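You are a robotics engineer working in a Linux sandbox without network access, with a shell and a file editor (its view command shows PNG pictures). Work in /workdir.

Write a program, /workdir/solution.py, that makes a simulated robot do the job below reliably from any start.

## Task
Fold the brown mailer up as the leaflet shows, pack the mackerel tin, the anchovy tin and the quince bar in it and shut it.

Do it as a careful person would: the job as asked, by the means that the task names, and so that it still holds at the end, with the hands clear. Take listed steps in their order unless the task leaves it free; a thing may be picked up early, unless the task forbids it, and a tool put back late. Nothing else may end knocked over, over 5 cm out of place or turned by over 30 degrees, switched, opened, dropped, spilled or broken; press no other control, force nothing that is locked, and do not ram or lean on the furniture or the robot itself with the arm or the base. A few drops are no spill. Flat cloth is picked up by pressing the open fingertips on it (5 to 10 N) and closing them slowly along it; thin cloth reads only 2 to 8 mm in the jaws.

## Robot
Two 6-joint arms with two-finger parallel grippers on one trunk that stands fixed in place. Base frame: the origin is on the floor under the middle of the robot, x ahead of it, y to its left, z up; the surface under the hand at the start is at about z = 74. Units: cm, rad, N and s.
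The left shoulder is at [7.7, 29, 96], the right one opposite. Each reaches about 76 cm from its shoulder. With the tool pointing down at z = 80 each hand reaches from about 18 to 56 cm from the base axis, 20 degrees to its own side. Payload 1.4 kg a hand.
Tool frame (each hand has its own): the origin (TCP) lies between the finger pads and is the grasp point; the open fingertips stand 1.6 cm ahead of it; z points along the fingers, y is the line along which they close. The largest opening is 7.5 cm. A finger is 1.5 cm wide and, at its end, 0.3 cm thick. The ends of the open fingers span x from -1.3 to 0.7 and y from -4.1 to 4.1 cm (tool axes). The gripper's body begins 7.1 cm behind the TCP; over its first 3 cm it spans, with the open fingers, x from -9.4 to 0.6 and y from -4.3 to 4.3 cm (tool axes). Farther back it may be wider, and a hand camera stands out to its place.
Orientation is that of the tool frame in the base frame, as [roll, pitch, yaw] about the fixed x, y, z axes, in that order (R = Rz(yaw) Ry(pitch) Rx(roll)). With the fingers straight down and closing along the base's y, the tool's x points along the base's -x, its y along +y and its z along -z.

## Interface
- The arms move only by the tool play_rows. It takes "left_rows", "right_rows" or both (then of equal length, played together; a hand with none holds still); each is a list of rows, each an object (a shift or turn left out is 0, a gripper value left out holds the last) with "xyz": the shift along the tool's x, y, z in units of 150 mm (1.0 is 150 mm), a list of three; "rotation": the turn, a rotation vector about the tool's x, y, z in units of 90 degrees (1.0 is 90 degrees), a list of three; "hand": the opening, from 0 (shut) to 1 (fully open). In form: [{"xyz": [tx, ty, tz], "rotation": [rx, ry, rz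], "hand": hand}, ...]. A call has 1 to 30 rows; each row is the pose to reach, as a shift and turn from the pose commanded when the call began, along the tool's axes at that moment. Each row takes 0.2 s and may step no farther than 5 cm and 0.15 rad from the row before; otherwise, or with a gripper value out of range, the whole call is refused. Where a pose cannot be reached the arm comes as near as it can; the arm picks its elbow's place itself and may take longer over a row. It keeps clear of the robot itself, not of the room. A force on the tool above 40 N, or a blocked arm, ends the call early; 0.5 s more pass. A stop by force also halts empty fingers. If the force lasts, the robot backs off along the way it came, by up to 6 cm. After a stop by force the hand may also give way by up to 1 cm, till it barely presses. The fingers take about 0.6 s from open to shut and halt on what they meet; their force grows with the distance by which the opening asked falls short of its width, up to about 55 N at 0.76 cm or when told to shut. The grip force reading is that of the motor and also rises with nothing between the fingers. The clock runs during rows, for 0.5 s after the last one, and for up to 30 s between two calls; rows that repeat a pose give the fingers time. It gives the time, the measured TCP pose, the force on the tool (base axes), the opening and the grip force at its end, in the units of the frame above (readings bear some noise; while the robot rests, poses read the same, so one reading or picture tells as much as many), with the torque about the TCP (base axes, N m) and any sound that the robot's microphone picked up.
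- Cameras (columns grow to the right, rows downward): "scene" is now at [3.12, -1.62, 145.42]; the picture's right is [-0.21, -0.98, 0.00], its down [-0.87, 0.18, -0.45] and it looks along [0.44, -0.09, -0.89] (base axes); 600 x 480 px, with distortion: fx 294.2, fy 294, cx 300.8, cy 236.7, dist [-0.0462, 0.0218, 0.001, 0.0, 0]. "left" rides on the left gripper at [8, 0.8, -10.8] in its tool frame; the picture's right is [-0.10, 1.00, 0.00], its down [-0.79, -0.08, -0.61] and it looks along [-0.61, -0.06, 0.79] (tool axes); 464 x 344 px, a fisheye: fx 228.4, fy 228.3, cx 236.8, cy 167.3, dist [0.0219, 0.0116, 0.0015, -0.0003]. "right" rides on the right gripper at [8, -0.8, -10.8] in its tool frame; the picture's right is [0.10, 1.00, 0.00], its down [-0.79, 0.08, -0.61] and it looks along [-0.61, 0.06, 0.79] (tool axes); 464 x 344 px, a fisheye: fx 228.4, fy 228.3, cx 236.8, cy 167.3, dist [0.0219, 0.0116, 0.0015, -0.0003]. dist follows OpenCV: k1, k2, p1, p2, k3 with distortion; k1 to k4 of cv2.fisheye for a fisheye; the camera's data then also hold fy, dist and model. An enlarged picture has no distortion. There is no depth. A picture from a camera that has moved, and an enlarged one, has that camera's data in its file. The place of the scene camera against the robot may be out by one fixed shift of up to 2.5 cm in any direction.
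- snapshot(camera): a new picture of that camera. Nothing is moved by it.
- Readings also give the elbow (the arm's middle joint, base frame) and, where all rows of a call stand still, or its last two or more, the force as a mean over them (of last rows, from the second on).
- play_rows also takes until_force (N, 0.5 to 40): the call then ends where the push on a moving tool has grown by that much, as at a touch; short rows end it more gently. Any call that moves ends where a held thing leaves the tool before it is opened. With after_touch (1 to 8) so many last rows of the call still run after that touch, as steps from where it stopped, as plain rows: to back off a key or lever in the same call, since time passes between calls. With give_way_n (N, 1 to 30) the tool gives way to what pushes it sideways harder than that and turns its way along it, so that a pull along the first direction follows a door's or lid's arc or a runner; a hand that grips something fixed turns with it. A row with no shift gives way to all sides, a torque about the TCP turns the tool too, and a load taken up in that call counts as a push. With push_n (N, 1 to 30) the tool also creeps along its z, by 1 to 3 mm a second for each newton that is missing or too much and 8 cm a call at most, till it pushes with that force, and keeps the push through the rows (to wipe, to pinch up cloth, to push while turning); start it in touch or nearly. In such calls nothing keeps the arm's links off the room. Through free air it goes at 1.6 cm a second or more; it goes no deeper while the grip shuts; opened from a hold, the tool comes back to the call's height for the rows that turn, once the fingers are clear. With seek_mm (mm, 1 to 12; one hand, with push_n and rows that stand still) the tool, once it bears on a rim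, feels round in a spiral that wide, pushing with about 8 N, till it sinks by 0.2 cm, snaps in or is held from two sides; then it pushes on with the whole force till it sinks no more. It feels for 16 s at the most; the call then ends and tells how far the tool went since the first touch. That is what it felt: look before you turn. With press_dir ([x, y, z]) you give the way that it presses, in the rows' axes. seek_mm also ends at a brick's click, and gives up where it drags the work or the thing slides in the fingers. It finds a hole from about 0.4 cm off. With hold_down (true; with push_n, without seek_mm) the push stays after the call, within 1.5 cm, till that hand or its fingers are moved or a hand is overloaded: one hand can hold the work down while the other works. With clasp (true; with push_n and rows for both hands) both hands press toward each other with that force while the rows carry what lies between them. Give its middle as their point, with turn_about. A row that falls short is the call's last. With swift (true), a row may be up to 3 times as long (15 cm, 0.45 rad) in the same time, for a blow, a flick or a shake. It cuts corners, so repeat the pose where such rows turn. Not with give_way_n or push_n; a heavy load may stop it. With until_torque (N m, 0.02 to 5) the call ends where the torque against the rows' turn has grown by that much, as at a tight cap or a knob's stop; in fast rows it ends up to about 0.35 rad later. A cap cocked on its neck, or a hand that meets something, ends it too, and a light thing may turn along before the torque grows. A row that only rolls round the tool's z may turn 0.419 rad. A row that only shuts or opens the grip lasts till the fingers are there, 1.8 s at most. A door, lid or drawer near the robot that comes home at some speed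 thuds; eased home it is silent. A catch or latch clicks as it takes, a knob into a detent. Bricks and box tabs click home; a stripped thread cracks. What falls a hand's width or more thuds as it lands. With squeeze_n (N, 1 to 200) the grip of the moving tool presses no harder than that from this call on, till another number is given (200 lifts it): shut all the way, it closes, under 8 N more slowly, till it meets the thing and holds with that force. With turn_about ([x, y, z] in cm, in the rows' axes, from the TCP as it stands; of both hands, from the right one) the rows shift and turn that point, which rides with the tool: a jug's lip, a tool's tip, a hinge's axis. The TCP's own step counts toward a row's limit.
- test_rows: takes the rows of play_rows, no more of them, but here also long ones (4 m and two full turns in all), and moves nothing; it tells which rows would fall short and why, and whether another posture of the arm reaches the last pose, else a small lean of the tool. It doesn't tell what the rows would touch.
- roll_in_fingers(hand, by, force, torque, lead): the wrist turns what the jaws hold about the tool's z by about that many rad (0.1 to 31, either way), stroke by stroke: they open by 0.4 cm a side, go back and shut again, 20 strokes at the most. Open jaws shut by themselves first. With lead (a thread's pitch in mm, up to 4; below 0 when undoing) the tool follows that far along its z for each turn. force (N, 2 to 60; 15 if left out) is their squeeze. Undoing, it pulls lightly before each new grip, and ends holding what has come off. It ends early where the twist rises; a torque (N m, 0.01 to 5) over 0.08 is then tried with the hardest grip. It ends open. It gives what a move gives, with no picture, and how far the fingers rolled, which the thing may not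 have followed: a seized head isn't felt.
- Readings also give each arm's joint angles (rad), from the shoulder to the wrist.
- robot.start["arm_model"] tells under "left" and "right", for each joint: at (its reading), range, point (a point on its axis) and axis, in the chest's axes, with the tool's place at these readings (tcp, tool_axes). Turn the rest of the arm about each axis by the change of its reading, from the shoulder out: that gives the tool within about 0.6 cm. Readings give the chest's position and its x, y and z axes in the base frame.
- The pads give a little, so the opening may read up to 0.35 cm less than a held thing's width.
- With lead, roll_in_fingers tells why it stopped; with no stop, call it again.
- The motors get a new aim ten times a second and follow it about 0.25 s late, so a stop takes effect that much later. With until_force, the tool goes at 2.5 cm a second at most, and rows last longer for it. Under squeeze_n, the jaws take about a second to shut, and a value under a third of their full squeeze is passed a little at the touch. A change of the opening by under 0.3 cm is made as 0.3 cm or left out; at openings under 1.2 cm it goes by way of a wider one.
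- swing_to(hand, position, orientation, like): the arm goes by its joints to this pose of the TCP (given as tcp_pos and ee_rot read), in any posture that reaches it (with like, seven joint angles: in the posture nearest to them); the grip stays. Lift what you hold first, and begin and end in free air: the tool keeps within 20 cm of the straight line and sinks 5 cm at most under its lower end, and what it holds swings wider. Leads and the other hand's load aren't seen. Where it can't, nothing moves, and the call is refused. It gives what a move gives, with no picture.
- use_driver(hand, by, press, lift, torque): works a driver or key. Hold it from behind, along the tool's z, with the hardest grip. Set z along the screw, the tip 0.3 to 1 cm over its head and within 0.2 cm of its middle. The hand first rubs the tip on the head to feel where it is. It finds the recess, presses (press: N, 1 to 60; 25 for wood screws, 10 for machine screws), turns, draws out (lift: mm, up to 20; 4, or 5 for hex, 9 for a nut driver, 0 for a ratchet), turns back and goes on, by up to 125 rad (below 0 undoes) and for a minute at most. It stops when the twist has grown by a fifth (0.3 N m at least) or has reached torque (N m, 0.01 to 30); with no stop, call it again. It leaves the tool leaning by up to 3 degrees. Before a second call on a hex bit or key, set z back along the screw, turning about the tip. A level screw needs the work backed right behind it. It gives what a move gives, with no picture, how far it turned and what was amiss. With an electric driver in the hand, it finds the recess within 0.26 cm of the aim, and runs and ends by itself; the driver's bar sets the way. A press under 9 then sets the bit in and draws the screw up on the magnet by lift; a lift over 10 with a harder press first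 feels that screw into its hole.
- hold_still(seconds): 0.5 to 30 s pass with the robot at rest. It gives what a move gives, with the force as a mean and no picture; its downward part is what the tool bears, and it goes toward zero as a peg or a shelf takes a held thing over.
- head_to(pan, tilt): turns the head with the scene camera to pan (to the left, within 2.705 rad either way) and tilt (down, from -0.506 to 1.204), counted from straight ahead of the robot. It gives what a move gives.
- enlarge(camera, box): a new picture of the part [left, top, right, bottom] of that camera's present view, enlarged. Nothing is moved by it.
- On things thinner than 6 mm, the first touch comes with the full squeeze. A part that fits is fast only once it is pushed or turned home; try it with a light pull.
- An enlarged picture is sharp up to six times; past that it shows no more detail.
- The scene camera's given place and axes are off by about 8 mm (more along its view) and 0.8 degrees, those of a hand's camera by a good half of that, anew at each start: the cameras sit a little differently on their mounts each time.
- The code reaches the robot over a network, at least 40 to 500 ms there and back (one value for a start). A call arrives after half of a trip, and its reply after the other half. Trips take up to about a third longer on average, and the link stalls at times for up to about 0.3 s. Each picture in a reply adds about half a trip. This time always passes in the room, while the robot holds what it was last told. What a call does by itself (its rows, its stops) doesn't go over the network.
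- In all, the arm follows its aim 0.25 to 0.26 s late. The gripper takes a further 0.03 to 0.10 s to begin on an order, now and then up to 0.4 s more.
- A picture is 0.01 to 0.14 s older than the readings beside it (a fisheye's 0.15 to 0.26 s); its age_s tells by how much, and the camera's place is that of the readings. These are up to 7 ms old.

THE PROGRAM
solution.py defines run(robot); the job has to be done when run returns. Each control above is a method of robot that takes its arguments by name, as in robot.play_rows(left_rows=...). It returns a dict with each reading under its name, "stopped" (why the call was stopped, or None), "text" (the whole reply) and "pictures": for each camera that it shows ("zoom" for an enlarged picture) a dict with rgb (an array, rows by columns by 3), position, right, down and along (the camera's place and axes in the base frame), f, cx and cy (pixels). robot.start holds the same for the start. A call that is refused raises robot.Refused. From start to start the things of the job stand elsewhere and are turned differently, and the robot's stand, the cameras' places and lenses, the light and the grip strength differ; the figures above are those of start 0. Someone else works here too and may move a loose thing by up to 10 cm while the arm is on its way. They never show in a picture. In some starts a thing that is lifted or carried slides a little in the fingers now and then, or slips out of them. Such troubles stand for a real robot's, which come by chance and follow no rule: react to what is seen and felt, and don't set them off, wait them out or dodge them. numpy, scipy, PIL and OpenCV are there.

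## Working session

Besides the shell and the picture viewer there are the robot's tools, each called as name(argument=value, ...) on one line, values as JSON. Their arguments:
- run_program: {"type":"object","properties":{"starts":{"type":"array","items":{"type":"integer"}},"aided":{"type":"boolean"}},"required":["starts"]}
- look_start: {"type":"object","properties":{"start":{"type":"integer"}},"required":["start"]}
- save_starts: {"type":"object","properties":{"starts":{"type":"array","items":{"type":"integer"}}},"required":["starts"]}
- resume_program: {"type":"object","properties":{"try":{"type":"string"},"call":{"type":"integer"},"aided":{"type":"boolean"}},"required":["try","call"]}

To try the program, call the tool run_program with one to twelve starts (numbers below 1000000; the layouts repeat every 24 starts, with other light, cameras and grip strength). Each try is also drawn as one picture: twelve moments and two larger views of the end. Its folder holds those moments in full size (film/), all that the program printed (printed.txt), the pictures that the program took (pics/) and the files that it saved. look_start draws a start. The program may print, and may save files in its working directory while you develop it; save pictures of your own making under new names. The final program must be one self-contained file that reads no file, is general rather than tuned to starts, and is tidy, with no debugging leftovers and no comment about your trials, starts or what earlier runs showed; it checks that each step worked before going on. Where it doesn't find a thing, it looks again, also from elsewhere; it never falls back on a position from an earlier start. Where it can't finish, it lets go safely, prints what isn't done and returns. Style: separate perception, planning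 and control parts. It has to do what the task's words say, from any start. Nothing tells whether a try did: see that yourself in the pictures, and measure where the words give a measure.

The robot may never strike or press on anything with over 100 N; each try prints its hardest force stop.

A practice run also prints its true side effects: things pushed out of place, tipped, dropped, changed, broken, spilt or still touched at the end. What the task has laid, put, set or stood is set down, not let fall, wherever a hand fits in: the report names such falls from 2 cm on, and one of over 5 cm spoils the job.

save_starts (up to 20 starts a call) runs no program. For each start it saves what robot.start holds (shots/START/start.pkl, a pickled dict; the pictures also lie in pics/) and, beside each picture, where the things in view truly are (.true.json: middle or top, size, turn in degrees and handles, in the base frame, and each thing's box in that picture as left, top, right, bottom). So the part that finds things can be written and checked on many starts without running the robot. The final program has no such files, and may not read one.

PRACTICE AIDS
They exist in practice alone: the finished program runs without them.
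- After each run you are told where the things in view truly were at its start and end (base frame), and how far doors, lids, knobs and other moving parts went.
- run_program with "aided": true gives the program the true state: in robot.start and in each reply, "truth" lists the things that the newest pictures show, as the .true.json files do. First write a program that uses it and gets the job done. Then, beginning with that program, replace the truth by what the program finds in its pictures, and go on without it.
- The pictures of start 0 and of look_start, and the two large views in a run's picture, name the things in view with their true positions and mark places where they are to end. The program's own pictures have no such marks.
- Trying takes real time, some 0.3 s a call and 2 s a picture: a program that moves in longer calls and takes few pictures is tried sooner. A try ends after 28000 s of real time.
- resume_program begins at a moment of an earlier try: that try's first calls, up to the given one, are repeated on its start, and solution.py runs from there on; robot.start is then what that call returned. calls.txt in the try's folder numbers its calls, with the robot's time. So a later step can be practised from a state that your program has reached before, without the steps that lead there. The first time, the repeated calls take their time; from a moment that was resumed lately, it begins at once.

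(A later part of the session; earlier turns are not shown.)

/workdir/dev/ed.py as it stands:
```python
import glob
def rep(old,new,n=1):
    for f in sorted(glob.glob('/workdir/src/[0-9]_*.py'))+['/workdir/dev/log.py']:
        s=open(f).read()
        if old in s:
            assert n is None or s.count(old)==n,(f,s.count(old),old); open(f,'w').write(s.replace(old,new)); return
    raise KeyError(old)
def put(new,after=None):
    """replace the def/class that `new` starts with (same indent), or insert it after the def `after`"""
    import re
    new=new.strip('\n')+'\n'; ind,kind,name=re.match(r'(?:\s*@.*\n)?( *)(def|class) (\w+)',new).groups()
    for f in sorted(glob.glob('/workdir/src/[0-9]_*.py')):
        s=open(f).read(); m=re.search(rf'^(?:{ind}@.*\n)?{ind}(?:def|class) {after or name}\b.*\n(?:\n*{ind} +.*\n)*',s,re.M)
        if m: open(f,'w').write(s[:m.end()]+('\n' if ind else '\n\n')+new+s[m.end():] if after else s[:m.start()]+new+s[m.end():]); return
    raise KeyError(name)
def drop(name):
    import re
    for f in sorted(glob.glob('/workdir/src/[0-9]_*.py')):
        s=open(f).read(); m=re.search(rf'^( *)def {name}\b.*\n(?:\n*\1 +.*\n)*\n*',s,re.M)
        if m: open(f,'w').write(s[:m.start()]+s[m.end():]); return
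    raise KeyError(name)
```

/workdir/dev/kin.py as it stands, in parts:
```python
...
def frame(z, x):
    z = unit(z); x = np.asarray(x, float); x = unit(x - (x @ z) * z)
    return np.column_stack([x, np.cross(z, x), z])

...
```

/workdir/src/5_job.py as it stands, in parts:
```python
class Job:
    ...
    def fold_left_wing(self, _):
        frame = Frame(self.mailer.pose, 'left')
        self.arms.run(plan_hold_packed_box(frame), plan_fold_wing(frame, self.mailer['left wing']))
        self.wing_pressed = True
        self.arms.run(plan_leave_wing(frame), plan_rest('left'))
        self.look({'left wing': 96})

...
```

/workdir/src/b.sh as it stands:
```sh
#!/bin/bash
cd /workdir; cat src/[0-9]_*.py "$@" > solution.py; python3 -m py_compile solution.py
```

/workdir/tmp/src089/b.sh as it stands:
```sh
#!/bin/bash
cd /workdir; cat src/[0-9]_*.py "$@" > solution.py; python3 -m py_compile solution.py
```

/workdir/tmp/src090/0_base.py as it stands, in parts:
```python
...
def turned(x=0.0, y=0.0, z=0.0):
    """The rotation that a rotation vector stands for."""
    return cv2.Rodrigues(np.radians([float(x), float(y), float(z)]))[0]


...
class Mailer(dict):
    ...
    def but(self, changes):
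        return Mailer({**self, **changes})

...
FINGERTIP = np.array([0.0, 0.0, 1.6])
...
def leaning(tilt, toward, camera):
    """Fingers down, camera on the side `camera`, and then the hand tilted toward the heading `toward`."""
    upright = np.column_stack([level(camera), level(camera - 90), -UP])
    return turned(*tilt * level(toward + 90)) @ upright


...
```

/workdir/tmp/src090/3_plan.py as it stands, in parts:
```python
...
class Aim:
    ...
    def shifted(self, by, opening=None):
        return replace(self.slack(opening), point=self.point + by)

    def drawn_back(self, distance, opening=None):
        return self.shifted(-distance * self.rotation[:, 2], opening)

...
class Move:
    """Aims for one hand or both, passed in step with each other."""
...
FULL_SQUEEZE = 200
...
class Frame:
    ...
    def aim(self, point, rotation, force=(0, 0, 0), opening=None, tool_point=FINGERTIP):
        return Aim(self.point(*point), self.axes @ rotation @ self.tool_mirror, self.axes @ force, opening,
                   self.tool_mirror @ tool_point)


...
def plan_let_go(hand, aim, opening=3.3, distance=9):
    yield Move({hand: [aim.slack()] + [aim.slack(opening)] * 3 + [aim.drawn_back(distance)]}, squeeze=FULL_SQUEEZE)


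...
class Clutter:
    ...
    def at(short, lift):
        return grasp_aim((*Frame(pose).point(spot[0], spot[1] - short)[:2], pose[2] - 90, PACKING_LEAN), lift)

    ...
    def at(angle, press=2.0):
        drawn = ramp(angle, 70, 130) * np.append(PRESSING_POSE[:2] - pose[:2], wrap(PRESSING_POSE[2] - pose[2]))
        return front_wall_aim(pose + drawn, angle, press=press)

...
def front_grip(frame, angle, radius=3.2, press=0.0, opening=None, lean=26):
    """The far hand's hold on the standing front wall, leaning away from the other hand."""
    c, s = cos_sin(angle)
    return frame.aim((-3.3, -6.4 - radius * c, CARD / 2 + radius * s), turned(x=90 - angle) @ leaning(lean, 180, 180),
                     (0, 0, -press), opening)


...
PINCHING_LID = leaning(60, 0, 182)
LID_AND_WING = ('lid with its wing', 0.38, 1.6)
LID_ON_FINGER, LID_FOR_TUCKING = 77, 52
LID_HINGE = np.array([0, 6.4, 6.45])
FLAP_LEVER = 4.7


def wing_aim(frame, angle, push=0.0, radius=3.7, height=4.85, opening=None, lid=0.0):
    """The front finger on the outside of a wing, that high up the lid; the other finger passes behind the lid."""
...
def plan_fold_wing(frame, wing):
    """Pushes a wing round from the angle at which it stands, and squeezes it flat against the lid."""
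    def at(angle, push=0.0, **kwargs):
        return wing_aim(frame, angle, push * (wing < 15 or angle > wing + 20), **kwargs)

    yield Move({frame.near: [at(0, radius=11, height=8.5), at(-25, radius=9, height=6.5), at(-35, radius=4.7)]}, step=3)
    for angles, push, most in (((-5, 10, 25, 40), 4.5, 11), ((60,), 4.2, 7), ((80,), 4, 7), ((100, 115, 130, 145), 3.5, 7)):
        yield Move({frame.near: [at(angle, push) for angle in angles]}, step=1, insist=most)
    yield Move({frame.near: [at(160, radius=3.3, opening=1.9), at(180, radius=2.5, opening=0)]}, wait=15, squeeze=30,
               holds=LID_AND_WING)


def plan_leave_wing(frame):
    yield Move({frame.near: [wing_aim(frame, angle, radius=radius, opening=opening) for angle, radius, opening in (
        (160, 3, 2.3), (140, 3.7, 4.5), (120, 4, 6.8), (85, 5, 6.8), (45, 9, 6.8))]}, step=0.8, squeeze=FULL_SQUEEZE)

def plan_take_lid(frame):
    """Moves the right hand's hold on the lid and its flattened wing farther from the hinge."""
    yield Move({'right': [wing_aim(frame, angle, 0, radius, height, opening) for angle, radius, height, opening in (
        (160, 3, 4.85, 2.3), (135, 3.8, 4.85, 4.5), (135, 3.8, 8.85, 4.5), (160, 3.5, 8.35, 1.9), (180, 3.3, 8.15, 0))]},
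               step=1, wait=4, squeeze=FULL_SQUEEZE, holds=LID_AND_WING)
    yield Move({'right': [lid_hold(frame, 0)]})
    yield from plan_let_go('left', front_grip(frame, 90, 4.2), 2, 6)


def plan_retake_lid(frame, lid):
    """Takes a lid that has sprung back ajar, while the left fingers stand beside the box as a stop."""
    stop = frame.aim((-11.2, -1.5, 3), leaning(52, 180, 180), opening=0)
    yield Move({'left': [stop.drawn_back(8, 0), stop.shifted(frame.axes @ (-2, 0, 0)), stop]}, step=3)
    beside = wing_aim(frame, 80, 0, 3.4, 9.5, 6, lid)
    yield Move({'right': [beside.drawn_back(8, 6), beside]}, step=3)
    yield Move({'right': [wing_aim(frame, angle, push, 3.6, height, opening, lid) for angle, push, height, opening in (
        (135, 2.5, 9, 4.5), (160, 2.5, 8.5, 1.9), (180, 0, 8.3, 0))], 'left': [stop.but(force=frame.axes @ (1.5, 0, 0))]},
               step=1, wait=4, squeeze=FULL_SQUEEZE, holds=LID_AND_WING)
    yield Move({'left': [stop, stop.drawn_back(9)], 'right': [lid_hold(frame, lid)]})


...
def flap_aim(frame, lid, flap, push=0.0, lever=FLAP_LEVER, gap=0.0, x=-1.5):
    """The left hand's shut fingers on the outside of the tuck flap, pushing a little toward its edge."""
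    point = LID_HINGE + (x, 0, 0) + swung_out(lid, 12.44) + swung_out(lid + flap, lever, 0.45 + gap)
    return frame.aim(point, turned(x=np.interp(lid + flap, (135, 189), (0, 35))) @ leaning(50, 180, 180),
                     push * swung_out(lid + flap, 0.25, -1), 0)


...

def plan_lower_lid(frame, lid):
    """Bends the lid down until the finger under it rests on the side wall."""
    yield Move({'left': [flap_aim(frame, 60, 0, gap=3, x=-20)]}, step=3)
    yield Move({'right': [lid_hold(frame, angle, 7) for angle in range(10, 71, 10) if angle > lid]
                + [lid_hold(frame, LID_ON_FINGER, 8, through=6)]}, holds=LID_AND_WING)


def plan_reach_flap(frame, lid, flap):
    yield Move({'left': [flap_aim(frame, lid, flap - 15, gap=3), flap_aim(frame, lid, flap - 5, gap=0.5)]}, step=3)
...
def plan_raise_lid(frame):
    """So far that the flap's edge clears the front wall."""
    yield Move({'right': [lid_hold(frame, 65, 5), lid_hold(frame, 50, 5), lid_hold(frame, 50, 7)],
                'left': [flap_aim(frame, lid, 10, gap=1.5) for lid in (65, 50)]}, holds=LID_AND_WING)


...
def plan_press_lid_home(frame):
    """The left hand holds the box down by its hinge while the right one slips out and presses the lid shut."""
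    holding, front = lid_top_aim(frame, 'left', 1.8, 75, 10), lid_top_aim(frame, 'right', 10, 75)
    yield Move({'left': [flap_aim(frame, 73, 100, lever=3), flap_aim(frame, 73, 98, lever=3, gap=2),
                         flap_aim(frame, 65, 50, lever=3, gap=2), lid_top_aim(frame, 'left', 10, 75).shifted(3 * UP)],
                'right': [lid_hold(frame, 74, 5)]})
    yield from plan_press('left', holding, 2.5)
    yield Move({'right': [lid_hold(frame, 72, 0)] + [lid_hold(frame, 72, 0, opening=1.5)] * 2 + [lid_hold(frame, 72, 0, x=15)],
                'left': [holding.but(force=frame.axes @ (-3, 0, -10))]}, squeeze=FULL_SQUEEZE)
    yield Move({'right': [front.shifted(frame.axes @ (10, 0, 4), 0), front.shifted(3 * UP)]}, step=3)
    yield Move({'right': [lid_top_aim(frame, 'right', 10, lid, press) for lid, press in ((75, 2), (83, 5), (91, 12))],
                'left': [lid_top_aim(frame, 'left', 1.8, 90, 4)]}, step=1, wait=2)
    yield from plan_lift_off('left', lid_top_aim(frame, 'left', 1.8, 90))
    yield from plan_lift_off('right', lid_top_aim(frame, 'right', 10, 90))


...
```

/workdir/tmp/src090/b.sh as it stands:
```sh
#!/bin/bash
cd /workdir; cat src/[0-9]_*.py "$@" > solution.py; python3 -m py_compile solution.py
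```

```bash
cd /workdir
sed -n '/== shut the lid/,$p' runs/090_start44/log.txt | grep -v servo | cut -c1-175; n=$(grep "== shut the lid" runs/090_start44/log.txt | grep -oE 'call [0-9]+' | cut -d' ' -f2); awk -v n=$n 'NR>=n {printf "%s:%s ", $1,$2}' runs/090_start44/calls.txt; cat tmp/f1.py; cat dev/many.sh
```

```text
== shut the lid (call 379, 711s)
380 hold_packed_box0 |l -2.9,-6.0,4.8 w2.44 
381 hold_packed_box1 |l -3.0,-6.2,4.6 w0.25 
382 hold_packed_box2 |l -3.2,-6.4,4.3 w0.25 
383 fold_wing0 |r 13.3,9.0,10.4 d0.2,-0.4,-0.9 
384 fold_wing1 Ld=6 rw=40 |r 12.3,3.7,10.2 d0.1,-0.9,-1.1 w3.96 
385 fold_wing2 rw=62 |r 11.3,3.0,11.4 d-0.0,-0.7,0.1 w5.96 
386 fold_wing3 Ld=2 rw=84 |r 10.1,2.6,11.4 d-0.1,-0.6,0.1 w5.96 
387 fold_wing4 Ld=-4 rw=143 |r 6.8,4.6,11.6 w4.19 
388 fold_wing5 Ld=1 rw=172 |r 6.9,6.1,11.5 w0.57 
389 take_lid0 |r 6.7,6.0,13.9 d0.7,-0.4,-0.7 w0.55 
390 take_lid1 |r 6.9,5.9,5.7 d0.7,-0.8,-0.7 w0.55 
391 take_lid2 |l -5.6,-6.4,9.4 w1.96 
392 lower_lid0 |l -19.9,-7.1,17.2 d-0.1,-0.2,-0.8 
393 lower_lid1 box 41.9,0.5,-83 Ld=77 |r 6.7,0.8,7.1 d0.3,-0.1,-0.7 w0.55 
395 reach_flap0 |l -0.8,-10.1,12.0 
396 push_flap0 Tk=10 |l -1.0,-10.9,9.9 |r 6.7,0.8,7.0 d0.3,-0.1,-0.8 w0.55 
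397 push_flap0 Tk=15 |l -0.9,-10.8,9.4 |r 6.7,0.8,7.0 d0.3,-0.1,-0.8 w0.55 
398 push_flap0 Tk=25 |l -1.2,-11.2,8.4 d-0.1,-0.7,-0.3 |r 6.7,0.8,7.0 d0.3,-0.1,-0.8 w0.55 
399 push_flap0 Tk=30 |l -1.5,-11.4,7.3 d-0.4,-1.5,-0.7 |r 6.7,0.8,7.0 d0.3,-0.1,-0.8 w0.55 
400 push_flap0 Tk=36 |l -1.6,-11.1,6.7 d-0.4,-1.7,-0.7 |r 6.7,0.8,7.0 d0.3,-0.1,-0.8 w0.55 
401 push_flap0 Tk=43 |l -1.7,-10.9,6.1 d-0.5,-1.6,-0.9 |r 6.7,0.7,7.0 d0.3,-0.1,-0.8 w0.55 
402 push_flap0 box 42.2,0.5,-83 Tk=48 |l -1.8,-10.5,5.6 d-0.6,-1.3,-1.0 |r 6.6,0.6,7.0 d0.3,0.0,-0.8 w0.55 
403 leave_flap0 Tk=21 |l -1.3,-11.5,10.9 d-0.1,-0.6,-0.6 
404 raise_lid0 box 41.9,0.4,-85 Ld=52 |r 6.7,6.3,5.4 d0.6,-0.1,-1.1 w0.55 |l -0.9,-6.5,18.3 
406 reach_flap0 |l -1.0,-7.3,16.8 
407 push_flap0 Tk=36 |l -1.3,-8.5,14.8 |r 6.6,6.2,5.3 d0.5,-0.3,-1.2 w0.57 
408 push_flap0 Tk=46 |l -1.5,-8.6,13.7 d-0.2,-0.8,-0.3 |r 6.6,6.1,5.2 d0.5,-0.3,-1.2 w0.57 
409 push_flap0 Tk=52 |l -1.5,-8.6,12.9 d-0.2,-0.7,-0.2 |r 6.6,6.0,5.2 d0.5,-0.4,-1.3 w0.57 
410 push_flap0 Tk=62 |l -1.6,-8.6,11.9 d-0.3,-0.7,-0.4 |r 6.5,6.0,5.2 d0.5,-0.4,-1.3 w0.57 
411 push_flap0 Tk=72 q:41.8,3.8,3.2,4 |l -1.6,-8.1,11.0 d-0.3,-0.8,-0.6 |r 6.5,6.0,5.2 d0.5,-0.5,-1.3 w0.6 
412 push_flap0 Ld=55 Tk=80 |l -1.6,-7.6,10.4 d-0.3,-0.6,-0.6 |r 6.5,5.9,5.1 d0.4,-0.4,-1.3 w0.6 
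413 push_flap0 Tk=94 |l -1.4,-6.7,9.6 d-0.3,-0.0,-0.7 |r 6.5,6.0,5.2 d0.4,-0.4,-1.3 w0.6 
414 push_flap0 Tk=105 |l -1.4,-5.8,9.1 d-0.3,-0.1,-0.6 |r 6.5,6.0,5.2 d0.4,-0.5,-1.3 w0.6 
415 tuck_flap0 Tk=121 a:42.4,-2.2,1.2,2 |l -1.8,-4.2,9.2 d-0.6,0.4,-0.6 
416 tuck_flap1 box 42.2,0.4,-89 Ld=73 m:42.3,4.4,1.4,-178 |l -1.8,-4.7,6.4 d-0.9,0.9,-0.2 |r 6.2,6.1,5.3 d0.3,-0.5,-1.2 w0.57 
417 press_lid_home0 box 41.9,0.4,-88 Tk=100 |l -2.4,-3.4,12.3 |r 6.3,6.6,5.6 d0.3,-0.2,-0.9 w0.55 
418 press_lid_home1 |l -2.9,4.6,9.2 
419 press_lid_home2 |l -3.1,4.5,7.3 
420 press_lid_home3 Ld=76 rw=103 |r 15.1,6.9,5.8 d0.3,-0.4,-0.6 w1.56 |l -3.3,4.5,7.2 
421 press_lid_home4 Ld=91 Tk=89 |r 5.7,-3.2,12.3 
422 press_lid_home5 |r 6.9,-3.7,6.1 d1.4,-0.5,-0.4 |l -3.2,4.2,6.7 
423 press_lid_home6 |l -6.5,4.1,11.7 d-0.1,-0.3,-1.0 
424 press_lid_home7 |r 8.9,-3.5,11.7 d0.0,-0.4,-0.9 
425 rest0 |l -42.0,-13.1,19.9 |r 41.9,-16.6,19.8 
   seen Ld=50 Tk=-2 rw=94
429 rest0 |l -42.0,-13.2,20.0 
   side view 92.1,90.0
!! The mailer is folded, packed and shut.
379:711.3 380:716.7 381:718.7 382:720.5 383:724.6 384:726.9 385:728.0 386:729.2 387:730.9 388:735.1 389:738.5 390:740.0 391:743.2 392:745.2 393:749.3 394:749.6 395:752.4 396:754.1 397:755.3 398:756.5 399:757.7 400:758.8 401:759.8 402:760.7 403:762.7 404:764.9 405:765.1 406:766.8 407:768.4 408:769.6 409:770.5 410:771.5 411:772.6 412:773.8 413:774.8 414:776.0 415:777.4 416:779.4 417:783.6 418:785.2 419:787.8 420:790.5 421:793.9 422:797.3 423:799.1 424:801.4 425:804.0 426:804.3 427:808.8 428:809.1 429:812.4 """flap part of the closing over friction / stiffness / offsets"""
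import sys,time,glob,pickle,io,copy,os; sys.path[:0]=['/workdir','/workdir/dev']
import sim,solution as S,numpy as np
from multiprocessing import Pool
D=S.D; S.go_local(); S._print=lambda *a:None
SEEDS=[9,16,2,7,8,11,23,5,4,1]
def one(i):
    rng=np.random.default_rng(i); seed=SEEDS[i%10]; D.noise=1.; D.rng=rng; D.out=open(f'/workdir/tmp/Lf{i}.txt','w'); D.ckdir='/tmp/ckx'; D.last={}
    job=S.resume(None,f'/workdir/tmp/ck{seed}/ckshut_the_lid.pkl'); r=job.arms.robot; mu=rng.uniform(.15,.7); st=rng.uniform(15,29); off=rng.normal(0,.25,3)-(0,0,.3)
    for n in('tip','mid'):
        for k in(1,-1): r.m.geom(f'left {n}{k}').friction[0]=mu
    r.len[r.N.index('flap')]=st; r.len[r.N.index('lid')]=st; job.arms.errors['left'].shift=job.arms.errors['left'].shift+off; r.worst=0; D.skip=None; job.unsure=()
    try: job.shut_lid(0); e=''
    except S.Mishap as m: e=str(m)[:60]
    a=r.angles(); ok=a['lid']>85 and a['flap']>80
    return ok,f"{i} mu{mu:.2f} st{st:.0f} off{S.vs(off)} lid {a['lid']:.0f} flap {a['flap']:.0f} max {r.hi[r.N.index('flap')]:.0f} {e}"
if __name__=='__main__':
    R=Pool(2).map(one,eval(sys.argv[1]),1); print(sum(r[0] for r in R),'of',len(R),' max:',*[r[1].split('max ')[1].split()[0] for r in R]); [print(r[1]) for r in R if not r[0]]
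#!/bin/bash
# dev/many.sh "seeds" args...
cd /workdir; src/b.sh dev/log.py || exit; export OMP_NUM_THREADS=1; S=$1; shift
echo $S | tr ' ' '\n' | xargs -P2 -I{} sh -c "python3 dev/loc.py {} $* > tmp/o{}.txt 2>&1"; for s in $S; do grep -v "backing off\|folded, packed" tmp/o$s.txt | awk '{l[NR]=$0} END{for(i=1;i<=NR;i++) if(i<=2||i>NR-2) print l[i]}' | cut -c1-150; done
```

```bash
cd /workdir && mkdir -p tmp/src094 && cp src/*.py tmp/src094/ && cat dev/sim.py | cut -c1-260; src/b.sh dev/log.py; export OMP_NUM_THREADS=1; time python3 tmp/f1.py "range(24)"
```

```text
"""Local MuJoCo copy of the cell (approximate). Robot(seed,pose,angles) emulates the robot interface."""
import sys,math,json,copy,numpy as np,mujoco,cv2
from scipy.spatial import ConvexHull
exec(open('/workdir/dev/kin.py').read()); exec(open('/workdir/dev/model.py').read())
TRUE={'front':'front wall','back':'back wall','lid':'lid','flap':'tuck flap'}
for s_ in('left','right'): TRUE.update({s_+' front ear':s_+' front ear',s_+' back ear':s_+' back ear',s_+' wing':s_+' lid wing',s_+' outer':s_+' outer wall',s_+' top':s_+' wall top',s_+' inner':s_+' inner wall'})
ITEMS={'mackerel tin':((10,5.4,2),.13,(40,140,60)),'anchovy tin':((10,4.6,1.8),.07,(200,50,40)),'quince bar':((9.6,4.4,1.8),.09,(220,190,40))}
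import os; WIDE=os.environ.get('WIDE')
def v(a,k=.01): return ' '.join(f'{x*k:.6g}' for x in np.ravel(a))
def layout(n):
    out={}
    for cam in('scene','left','right'):
        d=json.load(open(f'/workdir/shots/{n%24}/pics/000_{cam}.true.json')); 
        for t in (d if isinstance(d,list) else d['things']):
            if t['name'] in ITEMS or t['name']=='brown mailer': out[t['name']]=(*t['centre'][:2],t['yaw'])
    for k,p in (('mackerel tin',(60,45,20)),('anchovy tin',(40,48,70)),('quince bar',(45,-45,0))): out.setdefault(k,p)
    return out
def collision_outline(n):
    o=np.array(PANELS[n][3],float)
    if n.endswith(('outer','top')): o[:,1]=np.clip(o[:,1],-6.55,6.55)
    if n.endswith('top') and not WIDE: o[:,1]=np.clip(o[:,1],-6.15,6.15)
    if n.endswith('ear'): o[:,1]=np.sign(o[:,1])*np.maximum(abs(o[:,1]),6.75)
    if n.endswith('outer'): o[:,0]=np.sign(o[:,0])*np.where(abs(o[:,0])<11,10.16,abs(o[:,0])-.1)
    if n.endswith('inner'): o[:,0]=np.sign(o[:,0])*np.clip(abs(o[:,0]),17.4,23.42)
    if n=='base': o[:,0]=np.clip(o[:,0],-9.9,9.9)
    if n in('front','back'): o[:,1]=np.sign(o[:,1])*np.minimum(abs(o[:,1]),12.6)
    return o
def build(rng,mu):
    assets=[]; act=[]
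    def mesh(name,pts): assets.append(f'<mesh name="{name}" vertex="{v(pts)}"/>'); return f'type="mesh" mesh="{name}" name="{name}"'
    def panel(n):
        par,pt,ax,_=PANELS[n]; o=collision_outline(n)-pt; pp=PANELS[par][1] if par else (0,0)
        j='<freejoint name="box"/>' if not par else f'<joint name="{n}" axis="{ax[0]} {ax[1]} 0" armature="3e-5" damping="{.00025*hinge_len(n)}" solreffriction=".004 1" solimpfriction=".999 .9999 .001" range="-175 178" solreflimit=".004 1" solimplimit=".99 .99
        g=mesh(n,[(x,y,z) for x,y in o for z in(-.149,.149)])
        return f'<body name="{n}" pos="{v([pt[0]-pp[0],pt[1]-pp[1],0])}">{j}<geom {g} density="170" friction=".45" rgba=".8 .63 .42 1"/>'+''.join(panel(c) for c in PANELS if PANELS[c][0]==n)+'</body>'
    def arm(h):
        s=SIDE[h]; c=2 if s>0 else 4; G=f'contype="{c}" conaffinity="1" rgba=".3 .3 .32 1"'; fr=np.array([.5,1,1,.09,.09,.09])*rng.uniform(.8,1.25,6)
        J=lambda i,ax,ref=0:f'<joint name="{h}{i}" axis="{v(ax,1)}" ref="{ref}" armature="{.03 if i<3 else .003}" damping="{5 if i<3 else .7}" frictionloss="{fr[i]}" solreffriction=".004 1" solimpfriction=".999 .9999 .001"/>'
        for i in range(6): act.append(f'<position name="{h}{i}" joint="{h}{i}" kp="{80 if i<3 else 10}"/>')
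        F=''
        for k in(1,-1):
            tip=[(.5,0,1.6),(-.6,0,1.6),(.5,.25,1.6),(-.6,.25,1.6),(.6,0,-1.4),(-3.5,0,-1.4),(.6,.75,-1.4),(-3.5,.5,-1.4)]
            mid=[(.6,0,-1.4),(-3.5,0,-1.4),(.6,.75,-1.4),(-3.5,.5,-1.4),(.6,0.1,-5.6),(.6,2.3,-5.6),(-7.5,.1,-5.6),(-7.5,1.6,-5.6)]
            F+=f'<body name="{h}f{k}" gravcomp="1"><joint name="{h}f{k}" type="slide" axis="0 {k} 0" range="0 .0376" armature="1" damping="150"/>'
            for nm,P in(('tip',tip),('mid',mid)): F+=f'<geom {mesh(f"{h} {nm}{k}",np.array(P)*[1,k,1])} {G} mass=".02" friction="{mu}" priority="1"/>'
            F+=f'<geom name="{h} root{k}" type="box" pos="{v([-4.35,k*1.25,-6.35])}" size="{v([4.95,1.15,.75])}" {G} mass=".02"/></body>'
        act.append(f'<position name="{h}g" joint="{h}f1" kp="29000" forcerange="-110 110"/>')
        return f'''<body pos="{v([6,30*s,96])}" gravcomp="1">{J(0,[0,0,-s])}<geom size=".03" mass=".5" contype="0" conaffinity="0" group="3"/>
<body pos=".02 0 0" gravcomp="1">{J(1,[0,1,0])}<geom name="{h} upper" type="capsule" fromto="0 0 0 0 0 .264" size=".03" mass="1.2" {G}/>
<body pos="0 0 .264" gravcomp="1">{J(2,[0,1,0])}<geom name="{h} fore" type="capsule" fromto="-.06 0 .025 -.06 0 .215" size=".033" mass="1" {G}/>
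<body pos="{v([-FORE*math.sin(FORE_BEND),0,FORE*math.cos(FORE_BEND)])}" gravcomp="1">{J(3,[0,1,0])}<geom name="{h} wrist" size=".045" mass=".3" {G}/><geom name="{h} link" type="capsule" fromto="-.029 0 0 -.041 0 .074" size=".028" mass=".1" {G}/><geom name="{h}
<body pos="0 0 {WRIST/100}" gravcomp="1">{J(4,[-s,0,0],90)}<geom size=".02" mass=".3" contype="0" conaffinity="0" group="3"/>
<body gravcomp="1">{J(5,[0,0,-s])}<geom size=".02" mass=".1" contype="0" conaffinity="0" group="3"/><body name="{h}" pos="{v([CRANK,0,HAND])}" quat="1 0 0 .001" gravcomp="1">
<geom name="{h} body" type="box" pos="{v([-4.4,0,-8.15])}" size="{v([4.7,4.3,1.05])}" mass=".2" {G}/><geom name="{h} motor" type="cylinder" fromto="{v([-4.4,0,-9.2,-4.4,0,-18])}" size=".029" mass=".3" {G}/>
<geom name="{h} cam" type="box" pos="{v([8,.8*s,-10.8])}" size=".012 .012 .012" mass=".02" {G}/><geom name="{h} stalk" type="capsule" fromto="{v([8,.8*s,-10.8,-1,0,-11.3])}" size=".007" mass=".02" {G}/>{F}'''+'</body>'*7
    W=panel('base')+arm('left')+arm('right')
    for n,(sz,m,col) in ITEMS.items(): W+=f'<body name="{n}"><freejoint name="{n}"/><geom name="{n}" type="box" size="{v(sz,.005)}" mass="{m}" friction=".45" rgba="{v(col,1/255)} 1"/></body>'
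    return f'''<mujoco><option timestep=".002" integrator="implicitfast" cone="elliptic" impratio="10"><flag multiccd="enable"/></option>
<default><geom solref=".004 1" solimp=".99 .999 .0003"/></default><asset>{''.join(assets)}</asset><worldbody>
<geom name="table" type="plane" pos="0 0 .74" size="2 2 .1" friction=".5" group="3"/><geom name="plate" type="box" pos="0 0 .87" size=".208 .5 .004" group="3"/>{W}</worldbody>
<equality>{''.join(f'<joint joint1="{h}f1" joint2="{h}f-1" solref=".004 1" solimp=".99 .999 .001"/>' for h in SIDE)}</equality><actuator>{''.join(act)}</actuator></mujoco>'''
def hinge_len(n): return 20 if n in('front','back') else 18 if n in('lid','flap') else 5.8 if n.endswith('ear') else 11.7 if n.endswith('wing') else 13.1 if n.endswith('top') else 12.3 if n.endswith('inner') else 12.8
class Robot:
    local=True; gap=.5
    class Refused(Exception): pass
    def __init__(s,seed=0,pose=None,bent={},err=1.,items=None,latched=()):
        rng=s.rng=np.random.default_rng(seed); s.mu=rng.uniform(.66,.9) if err else .7
        s.m=m=mujoco.MjModel.from_xml_string(build(rng,s.mu)); s.d=d=mujoco.MjData(m); s.err={}
        for h in SIDE:
            e=rng.normal(0,.2,3)*err; r=unit(rng.normal(size=3))*math.radians(rng.uniform(2,5))*err; s.err[h]=(e,r)
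            m.body(h).pos[:]+=e/100; m.body(h).quat[:]=np.roll(Rot.from_rotvec(r).as_quat(),1)
        L=layout(seed); L.update(items or {})
        if pose is not None: L['brown mailer']=pose
        for n,p in L.items():
            a=math.radians(p[2])/2; d.joint('box' if n=='brown mailer' else n).qpos[:]=[p[0]/100,p[1]/100,.74+(ITEMS[n][0][2]/200+sum(p[3:])/100 if n in ITEMS else .0015),math.cos(a),0,0,math.sin(a)]
        s.N=list(TRUE); s.ji=np.array([m.joint(n).id for n in s.N]); s.qi=m.jnt_qposadr[s.ji]; s.di=m.jnt_dofadr[s.ji]
        s.len=np.array([hinge_len(n) for n in s.N])*(rng.uniform(.8,1.25) if err else 1)
        s.keep=np.array([.58 if PANELS[n][2][0] else .52 for n in s.N])+(rng.uniform(-.02,.02) if err else 0)
        s.hi=np.zeros(len(s.N)); s.lo=s.hi.copy(); s.set=s.hi.copy(); s.latched=set(latched); s.sound=''
        for n,(top,now) in bent.items(): i=s.N.index(n); s.hi[i]=max(top,0); s.lo[i]=min(top,0); s.set[i]=np.sign(top)*s.keep[i]*(abs(top)-11); d.qpos[s.qi[i]]=math.radians(now)
        s.qa={h:np.array([m.joint(f'{h}{i}').qposadr[0] for i in range(6)]) for h in SIDE}; s.ca={h:m.actuator(h+'0').id for h in SIDE}
        s.cmd={h:(np.array([28,32*SIDE[h],97.]),frame([0,0,-1],[-1,0,0])) for h in SIDE}; s.q={h:ik(h,*s.cmd[h]) for h in SIDE}; s.g={h:1. for h in SIDE}
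        for h in SIDE:
            d.qpos[s.qa[h]]=s.q[h]; d.ctrl[s.ca[h]+6]=.0375
            for k in(1,-1): d.joint(f'{h}f{k}').qpos=.0375
        s.hits={}; s.frames=[]; s.worst=0; s.run(.5); s.start=s.reply()
    def creases(s):
        m=s.m; a=np.degrees(s.d.qpos[s.qi]); s.hi=np.maximum(s.hi,a); s.lo=np.minimum(s.lo,a)
        top=np.maximum(np.maximum(s.hi,-s.lo),11); el=top-s.keep*(top-11); s.set=np.clip(s.set,a-el,a+el)
        M=s.len*(1.+.3*np.exp(-(top-11)/25))/100; k=M/np.radians(el); ref=s.set.copy()
        for h in SIDE:
            i=[s.N.index(f'{h} {p}') for p in('outer','top','inner')]
            if h not in s.latched and abs(a[i[0]]-90)<5 and a[i[1]]>70 and abs(a[i].sum()-270)<5: s.latched.add(h); s.sound='heard: click, click'
            if h in s.latched: k[i]=3; ref[i]=(89.6,80.5,99)
        m.jnt_stiffness[s.ji]=k; m.qpos_spring[s.qi]=np.radians(ref); m.dof_frictionloss[s.di]=s.len*.0011
    def force(s,h):
        q=s.d.qpos[s.qa[h]]; J=lever(h,q,fk(h,q)[0])/100; A=np.hstack([J,chain(h,q)[0]])
        return -np.linalg.solve(A,np.array([80,80,80,10,10,10])*(s.d.ctrl[s.ca[h]:s.ca[h]+6]-q)-np.array([5,5,5,.7,.7,.7])*s.d.qvel[s.m.jnt_dofadr[[s.m.joint(f'{h}{i}').id for i in range(6)]]])[:3]
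    def run(s,T,to={},g={}):
        n=max(1,round(T/.02)); q0=dict(s.q); d=s.d
        s.g.update(g)
        for i in range(1,n+1):
            for h in SIDE:
                c=s.ca[h]; d.ctrl[c:c+6]=q0[h]+(to.get(h,q0[h])-q0[h])*i/n; d.ctrl[c+6]+=min(.00125,max(-.00125 if d.ctrl[c+6]>.005 else -.0003,(s.g[h]*.0375 if s.g[h]>0 else -.0015)-d.ctrl[c+6]))
            s.creases(); mujoco.mj_step(s.m,d,10)
        s.q.update(to); f=np.zeros(6); now={}
        for i,c in enumerate(d.contact):
            a,b=s.m.geom(c.geom1),s.m.geom(c.geom2)
            if a.name=='table' and b.contype[0]==1: continue
            mujoco.mj_contactForce(s.m,d,i,f); k=tuple(x.name for x in sorted((a,b),key=lambda x:-x.contype[0])); now[k]=now.get(k,0)+f[0]
        s.now=now
        for k,x in now.items(): s.hits[k]=max(s.hits.get(k,0),x)
    def angles(s): return dict(zip(s.N,np.degrees(s.d.qpos[s.qi])))
    def place(s,n):
        b=s.d.body(n); return b.xpos*100,b.xmat.reshape(3,3).copy()
    def reply(s,text='',stopped=None):
        r={'text':text,'heard':s.sound,'stopped':stopped,'clock':s.d.time,'truth':[],'pictures':{'scene':dict(position=np.array([3,0,145.]),along=np.array([.44,0,-.89]),right=np.array([0,-1,0]),down=np.array([-.89,0,-.44]),f=294,cx=300,cy=240)}}; s.sound=''
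        for n in ['base',*ITEMS]:
            p,R=s.place(n); r['truth'].append({'name':'brown mailer' if n=='base' else n,'centre':list(p),'yaw':math.degrees(math.atan2(R[1,0],R[0,0])),'tilt':round(math.degrees(math.acos(max(-1,min(1,R[2,2])))))})
        r['truth']+=[{'name':TRUE[n],'now':a} for n,a in s.angles().items()]
        for h in SIDE:
            p,R=fk(h,s.d.qpos[s.qa[h]]); r[h+'_tcp_pos']=list(p); r[h+'_ee_rot']=list(Rot.from_matrix(R).as_euler('xyz')); r[h+'_force']=list(s.force(h))
            r[h+'_grip_width']=round(max(0,s.d.joint(h+'f1').qpos[0]*200-.03),2); r[h+'_grasp_force']=abs(s.d.actuator(h+'g').force[0])/2
        return r
    def play_rows(s,squeeze_n=None,**k):
        rows={h:k[h+'_rows'] for h in SIDE if h+'_rows' in k}; p0=dict(s.cmd); text=''; plan=[]; g=dict(s.g); cmd=dict(s.cmd)
        for i in range(len(next(iter(rows.values())))):
            to={}; new=dict(cmd); why=''
            for h,w in rows.items():
                p,R=p0[h]; w=w[i]; new[h]=(p+R@np.array(w['xyz'])*15,R@Rot.from_rotvec(np.array(w['rotation'])*np.pi/2).as_matrix()); g[h]=w.get('hand',g[h])
                b=rows[h][i-1] if i else {'xyz':[0]*3,'rotation':[0]*3}
                if np.linalg.norm(np.subtract(w['xyz'],b['xyz']))*15>5 or (Rot.from_rotvec(np.array(b['rotation'])*np.pi/2).inv()*Rot.from_rotvec(np.array(w['rotation'])*np.pi/2)).magnitude()>.15 or not 0<=g[h]<=1: raise s.Refused(f'row {i} too long')
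                to[h]=ik(h,*new[h])
                if to[h] is None or (to[h]<Q_LO-.01).any() or (to[h]>Q_HI+.01).any(): why=f'{h} hand out of reach row {i} {new[h][0].round(1)} {None if to[h] is None else to[h].round(2)}'
            if not why:
                sp=[arm_spheres(h,*new[h],g[h]) for h in SIDE]
                if arm_gap(*sp)<s.gap: why=f'hand out of reach row {i}: would meet the other arm'
                if min(map(plate_gap,sp))<.5: why=f'hand out of reach row {i}: would meet the plate'
            if why: text=text or why; to={}
            else: cmd=new
            plan.append((to,dict(g),cmd))
        for h in rows:
            if squeeze_n: s.m.actuator(h+'g').forcerange[:]=(-2*min(55,squeeze_n),110)
        spur=s.rng.integers(len(plan)) if s.rng.random()<.04 else -1
        for k,(to,g,cmd) in enumerate(plan):
            still=all(abs(q-s.q[h]).max()<1e-6 for h,q in to.items()); dg=max(abs(g[h]-s.g[h]) for h in SIDE)
            s.run(max(.2,.6*dg+.1) if still else .2,to,g); s.cmd=cmd; f=max(np.linalg.norm(s.force(h)) for h in rows); s.worst=max(s.worst,f)
            if f>40 or k==spur:
                s.q={h:s.d.qpos[s.qa[h]].copy() for h in SIDE}; s.cmd={h:fk(h,s.q[h]) for h in SIDE}
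                s.run(.5); return s.reply(text,f'force {f:.0f}' if f>40 else f'stopped in row {k+1} (x): the held thing left the tool')
        s.run(.3); return s.reply(text)
    def swing_to(s,hand,position,orientation,**k):
        c=(np.array(position),Rot.from_euler('xyz',orientation).as_matrix()); q=ik(hand,*c)
        if q is None: raise s.Refused('swing')
        s.run(2,{hand:q}); s.cmd[hand]=c; s.run(.3); return s.reply()
    def hold_still(s,seconds): s.run(seconds); return s.reply()
    def snapshot(s,**k): return s.reply()
    enlarge=head_to=snapshot
    def touched(s,least=.3,now=False):
        H=s.now if now else s.hits; sh=lambda n:n.replace('left ','l.').replace('right ','r.')
        t=' '.join(f'{sh(a)}>{sh(b)}:{f:.0f}' for (a,b),f in H.items() if f>least and (now or (s.m.geom(a).contype[0]>1 and 'tip' not in a and 'mid' not in a))); s.hits={}; return t
    def view(s,tag='',az=200,el=35,at=None,scale=9,size=(400,320)):
        m,d=s.m,s.d; at=s.place('base')[0]+[0,0,6] if at is None else np.array(at,float); az,el=math.radians(az),math.radians(el)
        w=np.array([math.cos(az)*math.cos(el),math.sin(az)*math.cos(el),math.sin(el)]); r=np.array([-math.sin(az),math.cos(az),0]); C=np.array([r,-np.cross(w,r),w])
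        im=np.full((size[1],size[0],3),225,np.uint8); Z=np.full(im.shape[:2],-1e9); ID=np.zeros(im.shape[:2],np.int16); light=unit([.3,-.5,.8])
        for i in range(m.ngeom):
            if m.geom_group[i]==3 or m.geom(i).name.endswith(('upper','fore')): continue
            t,z=m.geom_type[i],m.geom_size[i]; ring=np.array([(math.cos(a),math.sin(a),0) for a in np.arange(10)*math.pi/5])
            if t==7: k=m.geom_dataid[i]; P=m.mesh_vert[m.mesh_vertadr[k]:][:m.mesh_vertnum[k]]
            elif t==6: P=np.array([(a,b,c) for a in(1,-1) for b in(1,-1) for c in(1,-1)])*z
            elif t==5: P=np.vstack([ring*z[0]+[0,0,k*z[1]] for k in(1,-1)])
            else: P=np.vstack([ring*z[0]*c+[0,0,k*((z[1] if t==3 else 0)+z[0]*e)] for k in(1,-1) for c,e in((1,.01),(.7,.7),(.1,1))])
            P=((P@d.geom_xmat[i].reshape(3,3).T+d.geom_xpos[i])*100-at)@C.T*scale+[size[0]/2,size[1]/2,0]; H=ConvexHull(P)
            for f,e in zip(H.simplices,H.equations):
                if e[2]<.02: continue
                k=np.zeros(Z.shape,np.uint8); cv2.fillConvexPoly(k,(P[f,:2]*16).astype(np.int32),1,shift=4); y,x=np.nonzero(k)
                zz=np.clip(-(e[0]*x+e[1]*y+e[3])/e[2],P[f,2].min(),P[f,2].max()); o=zz>Z[y,x]; y,x=y[o],x[o]; Z[y,x]=zz[o]; ID[y,x]=i; im[y,x]=np.clip(m.geom_rgba[i,:3]*(190+110*(e[:3]@light)),0,255)
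        im[1:,1:][(ID[1:,1:]!=ID[:-1,1:])|(ID[1:,1:]!=ID[1:,:-1])]=30
        cv2.putText(im,str(tag),(3,14),0,.5,(0,0,200)); s.frames.append(im)
    def film(s,path='/workdir/tmp/m.png',cols=4):
        F=s.frames+[s.frames[0]*0]*(-len(s.frames)%cols); cv2.imwrite(path,np.vstack([np.hstack(F[i:i+cols]) for i in range(0,len(F),cols)])[...,::-1])
24 of 24  max: 113 113 124 113 112 113 113 113 119 128 113 113 118 112 113 113 113 113 123 121 113 113 127 113
real	2m45.930s
user	5m27.460s
sys	0m0.109s
```

```bash
cd /workdir && ./py - <<'EOF'
from ed import *
put('''
def lid_hold(frame, angle, press=8.0, brace=0.0, opening=None, depth=3.0, through=0.0, roll=WING_GAP):
    """The right hand's hold on the lid. It presses `through` the place that far from the hinge. A wing that is
    kept flat for long stays too far in, so the fingers are rolled to lie along it while it stands a little open."""
    swung, rolled, point = turned(x=angle), turned(z=roll), np.array([6.2, 0, through])
    tip, rotation = (9.2, 0, 7.9) + rolled @ (-depth, roll / 45, 0), rolled @ PINCHING_LID
    return frame.aim(LID_HINGE + swung @ point, swung @ rotation, (0, -brace, -press), opening,
                     FINGERTIP + rotation.T @ (point - tip))
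''')
rep("FLAP_LEVER = 4.7\n","FLAP_LEVER = 4.7\nWING_GAP = 22\nCAGE=1.4\n")
rep('''        yield Move({frame.near: [at(angle, push) for angle in angles]}, step=1, insist=most)
    yield Move({frame.near: [at(160, radius=3.3, opening=1.9), at(180, radius=2.5, opening=0)]}, wait=15, squeeze=30,
               holds=LID_AND_WING)
''','''        yield Move({frame.near: [at(angle, push) for angle in angles]}, step=1, insist=most)


def plan_flatten_wing(frame):
    yield Move({frame.near: [wing_aim(frame, 160, radius=3.3, opening=1.9), wing_aim(frame, 180, radius=2.5, opening=0)]},
               wait=15, squeeze=30, holds=LID_AND_WING)
''')
rep('''"""Pushes a wing round from the angle at which it stands, and squeezes it flat against the lid."""''','''"""Pushes a wing round from the angle at which it stands, until it lies between the fingers with the lid."""''')
rep("plan_fold_wing(frame, self.mailer['left wing']))","plan_fold_wing(frame, self.mailer['left wing']), plan_flatten_wing(frame))")
put('''
def plan_take_lid(frame):
    """Moves the right fingers, with the lid and its wing between them, farther from the hinge."""
    yield Move({'right': [wing_aim(frame, angle, push, radius, height, opening) for angle, push, radius, height, opening in (
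        (135, 0, 3.8, 4.85, 4.5), (135, 0, 3.8, 8.85, 4.5), (160, 0, 3.5, 8.35, 1.9))]}, step=1)
    yield from plan_let_go('left', front_grip(frame, 90, 4.2), 2, 6)
''')
put('''
def plan_retake_lid(frame, lid):
    """Takes a lid that has sprung back ajar, while the left fingers stand beside the box as a stop."""
    stop = frame.aim((-11.2, -1.5, 3), leaning(52, 180, 180), opening=0)
    yield Move({'left': [stop.drawn_back(8, 0), stop.shifted(frame.axes @ (-2, 0, 0)), stop]}, step=3)
    beside = wing_aim(frame, 80, 0, 3.4, 9.5, 6, lid)
    yield Move({'right': [beside.drawn_back(8, 6), beside]}, step=3)
    yield Move({'right': [wing_aim(frame, 135, 2.5, 3.6, 9, 4.5, lid), wing_aim(frame, 160, 2.5, 3.6, 8.5, 1.9, lid)],
                'left': [stop.but(force=frame.axes @ (1.5, 0, 0))]}, step=1)
    yield Move({'left': [stop, stop.drawn_back(9)], 'right': [wing_aim(frame, 160, 0, 3.6, 8.5, 1.9, lid)]})
''')
put('''
def plan_lower_lid(frame, lid):
    """Clamps the lid and bends it down until the finger under it rests on the side wall."""
    yield Move({'left': [flap_aim(frame, 60, 0, gap=3, x=-20)]}, step=3)
    yield Move({'right': [wing_aim(frame, 180, 0, 3.3, 8.15, 0, lid)]}, wait=2, squeeze=FULL_SQUEEZE, holds=LID_AND_WING)
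    yield Move({'right': [lid_hold(frame, angle, 7, roll=0) for angle in range(0, 71, 14) if angle > lid - 5]
                + [lid_hold(frame, LID_ON_FINGER, through=6, roll=0), lid_hold(frame, LID_ON_FINGER, opening=CAGE, through=7)]})
''')
rep('''[lid_hold(frame, 72, 0, opening=1.5)] * 2 + [lid_hold(frame, 72, 0, x=15)]''','''[lid_hold(frame, 72, 0, opening=1.8)] * 2 + [lid_hold(frame, 72, 0, depth=-6)]''')
rep('''for lid in (65, 50)]}, holds=LID_AND_WING)''','''for lid in (65, 50)]})''')
EOF
src/b.sh dev/log.py; export OMP_NUM_THREADS=1; time python3 tmp/f1.py "range(6)"; grep -v servo tmp/Lf0.txt | cut -c1-190
```

```text
0 of 6  max: 39 41 48 2 56 54
0 mu0.50 st19 off0.2,0.0,-0.4 lid 53 flap 16 max 39 
1 mu0.43 st28 off0.1,-0.3,-0.1 lid 51 flap 17 max 41 
2 mu0.29 st19 off-0.1,-0.6,0.1 lid 50 flap 20 max 48 
3 mu0.20 st18 off0.1,-0.1,-0.4 lid -1 flap 0 max 2 the right fingers stand 0 cm apart, which does not fit the l
4 mu0.67 st22 off0.4,0.2,-0.7 lid 51 flap 25 max 56 
5 mu0.59 st26 off-0.1,0.1,-0.0 lid 51 flap 24 max 54 
box 41.3,-0.8,-81 F=91 B=91 lfe=90 lbe=90 lw=98 lo=90 lt=81 li=99 rfe=90 rbe=90 ro=90 rt=81 ri=99 
264 hold_packed_box0 m:41.3,2.3,1.3,-172 a:41.0,-4.8,1.2,-175 q:41.4,3.0,3.2,8 |l -3.2,-6.2,5.0 d0.3,0.3,0.6 w2.37   
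265 hold_packed_box1 |l -3.2,-6.3,4.9 d0.3,0.1,0.6 w0.26   
266 hold_packed_box2 |l -3.2,-6.3,4.9 d0.3,0.1,0.6 w0.26   
267 fold_wing0 |r 12.7,9.1,11.2   
268 fold_wing1 box 41.1,-0.9,-81 z0.2 t2 Ld=8 rw=24 |r 12.3,4.5,10.9 w3.94   
269 fold_wing2 Ld=5 rw=48 |r 11.5,3.7,10.8 d0.6,0.2,-0.5 w5.95   
270 fold_wing3 Ld=2 rw=74 |r 10.3,3.2,10.9 d0.5,0.2,-0.4 w5.96   
271 fold_wing4 box 41.3,-0.6,-80 Ld=-2 rw=125 |r 7.8,4.5,10.9 d1.4,0.8,-0.4 w4.17   
272 take_lid0 rw=134 |r 7.8,4.6,13.5 d1.6,0.2,-1.3 w1.94   
273 take_lid1 box 41.3,0.5,-80 m:41.3,3.5,1.4,-171 a:41.1,-3.5,1.4,-175 q:41.3,4.3,3.3,9 |l -4.6,-6.5,9.6 w1.97   
274 lower_lid0 |l -19.0,-6.6,17.6   
275 lower_lid1 rw=178 |r 7.7,6.2,13.9 d0.6,0.1,-0.7 w0.29   
276 lower_lid2 box 40.9,0.7,-81 Ld=79 rw=135 |r 8.1,0.1,7.7 d0.6,0.5,-0.3 w1.4   
   stop stopped in row 5 (x): the held thing left the tool
279 reach_flap0 |l -1.5,-9.4,12.4 d0.1,0.4,0.8   
280 push_flap0 |l -2.5,-10.8,9.5 d-0.9,-0.5,-0.3 |r 8.1,0.1,7.7 d0.6,0.5,-0.3 w1.39   
281 push_flap0 Tk=6 |l -1.9,-10.3,9.0 |r 8.1,0.1,7.7 d0.6,0.5,-0.3 w1.35   
282 push_flap0 Tk=9 rw=137 |l -1.8,-10.3,8.6 |r 8.1,0.1,7.7 d0.6,0.5,-0.4 w1.32   
283 push_flap0 rw=143 |l -1.8,-10.3,8.2 |r 8.0,0.1,7.7 d0.5,0.5,-0.4 w1.32   
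284 push_flap0 Ld=82 Tk=13 rw=149 |l -1.8,-10.3,7.6 |r 8.0,0.1,7.6 d0.5,0.4,-0.4 w1.32   
285 push_flap0 Tk=21 |l -1.8,-10.2,7.0 |r 8.0,0.1,7.6 d0.5,0.4,-0.4 w1.32   
286 push_flap0 Tk=30 |l -1.9,-9.9,6.4 d-0.3,-0.5,-0.2 |r 8.0,0.0,7.6 d0.5,0.4,-0.4 w1.32   
287 push_flap0 Tk=39 |l -2.0,-9.6,5.8 d-0.4,-0.6,-0.3 |r 8.0,0.0,7.6 d0.5,0.4,-0.4 w1.32   
288 leave_flap0 Tk=19 rw=138 |l -1.8,-10.4,11.0   
289 raise_lid0 box 40.7,1.5,-83 Ld=64 m:40.9,4.5,1.3,-173 a:40.4,-2.4,1.2,-177 q:40.9,5.2,3.2,7 |r 8.3,5.5,4.1 d1.7,-1.2,-2.4 w1.46 |l -0.9,-6.1,18.3   
291 reach_flap0 |l -1.5,-7.3,16.5   
292 push_flap0 |l -2.4,-9.0,14.0 d-1.0,-0.8,-0.6 |r 8.3,5.4,3.8 d1.7,-1.3,-2.6 w1.47   
293 push_flap0 |l -2.0,-8.4,13.1 d-0.6,-0.5,-0.3 |r 8.3,5.4,3.8 d1.7,-1.4,-2.7 w1.47   
294 push_flap0 Ld=67 rw=141 |l -2.1,-8.2,12.0 d-0.8,0.1,-0.2 |r 8.3,5.3,3.7 d1.7,-1.5,-2.7 w1.47   
295 push_flap0 |l -1.7,-7.7,11.3 |r 8.3,5.3,3.6 d1.7,-1.6,-2.9 w1.47   
296 push_flap0 |l -1.3,-7.1,10.9 d-0.1,0.6,0.6 |r 8.3,5.2,3.4 d1.7,-1.8,-3.1 w1.51   
297 push_flap0 box 40.5,1.6,-84 Ld=73 |l -1.1,-6.7,10.0 d-0.1,1.0,0.9 |r 8.3,5.0,2.9 d1.7,-2.0,-3.5 w1.58   
298 push_flap0 Ld=76 rw=138 |l -0.6,-5.7,9.5 d0.3,1.7,1.7 |r 8.3,5.0,2.6 d1.8,-2.2,-3.9 w1.61   
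299 push_flap0 box 40.3,1.9,-86 m:40.6,5.1,1.3,-177 a:39.6,-1.9,1.2,179 q:40.6,5.7,3.2,4 |l -0.1,-2.9,9.2 d0.5,2.7,2.7 |r 8.2,4.8,2.6 d1.6,-2.8,-3.8 w1.56   
300 tuck_flap0 Ld=72 |l -1.7,-2.2,9.9 d-1.2,1.9,0.1   
301 tuck_flap1 box 39.2,2.6,-92 Ld=78 rw=126 m:39.8,5.7,1.3,179 a:38.3,-1.1,1.2,175 q:40.0,6.4,3.2,-1 |l -0.1,-0.6,9.3 d-0.7,3.4,2.8 |r 7.1,5.9,4.5 d0.7,-2.9,-1.9 w1.36   
302 press_lid_home0 |l -1.0,-2.6,12.6 |r 7.1,6.1,4.9 d0.4,-2.4,-1.5 w1.4   
303 press_lid_home1 |l -2.4,5.5,9.2   
304 press_lid_home2 F=88 |l -2.8,5.2,6.8 d-0.7,-0.2,-0.4   
305 press_lid_home3 box 39.4,2.9,-91 rw=99 |r 6.8,8.1,5.7 d-0.0,-0.4,-0.8 w1.77 |l -2.8,5.3,6.8 d-0.8,-0.1,-0.3   
306 press_lid_home4 |r 7.1,-1.8,12.3   
307 press_lid_home5 Ld=88 Tk=14 |r 7.3,-1.6,6.9 |l -2.8,5.3,6.5 d-0.8,-0.0,-0.2   
308 press_lid_home6 |l -5.7,4.8,12.1   
309 press_lid_home7 Ld=53 |r 10.4,-1.4,12.1   
   stop stopped in row 6 (x): the held thing left the tool
311 rest0 |l -38.7,-12.5,19.8 d0.1,0.8,-0.2 |r 44.7,-11.3,19.4 d-0.5,0.1,-0.6   
real	0m40.075s
user	1m13.969s
sys	0m0.066s
```

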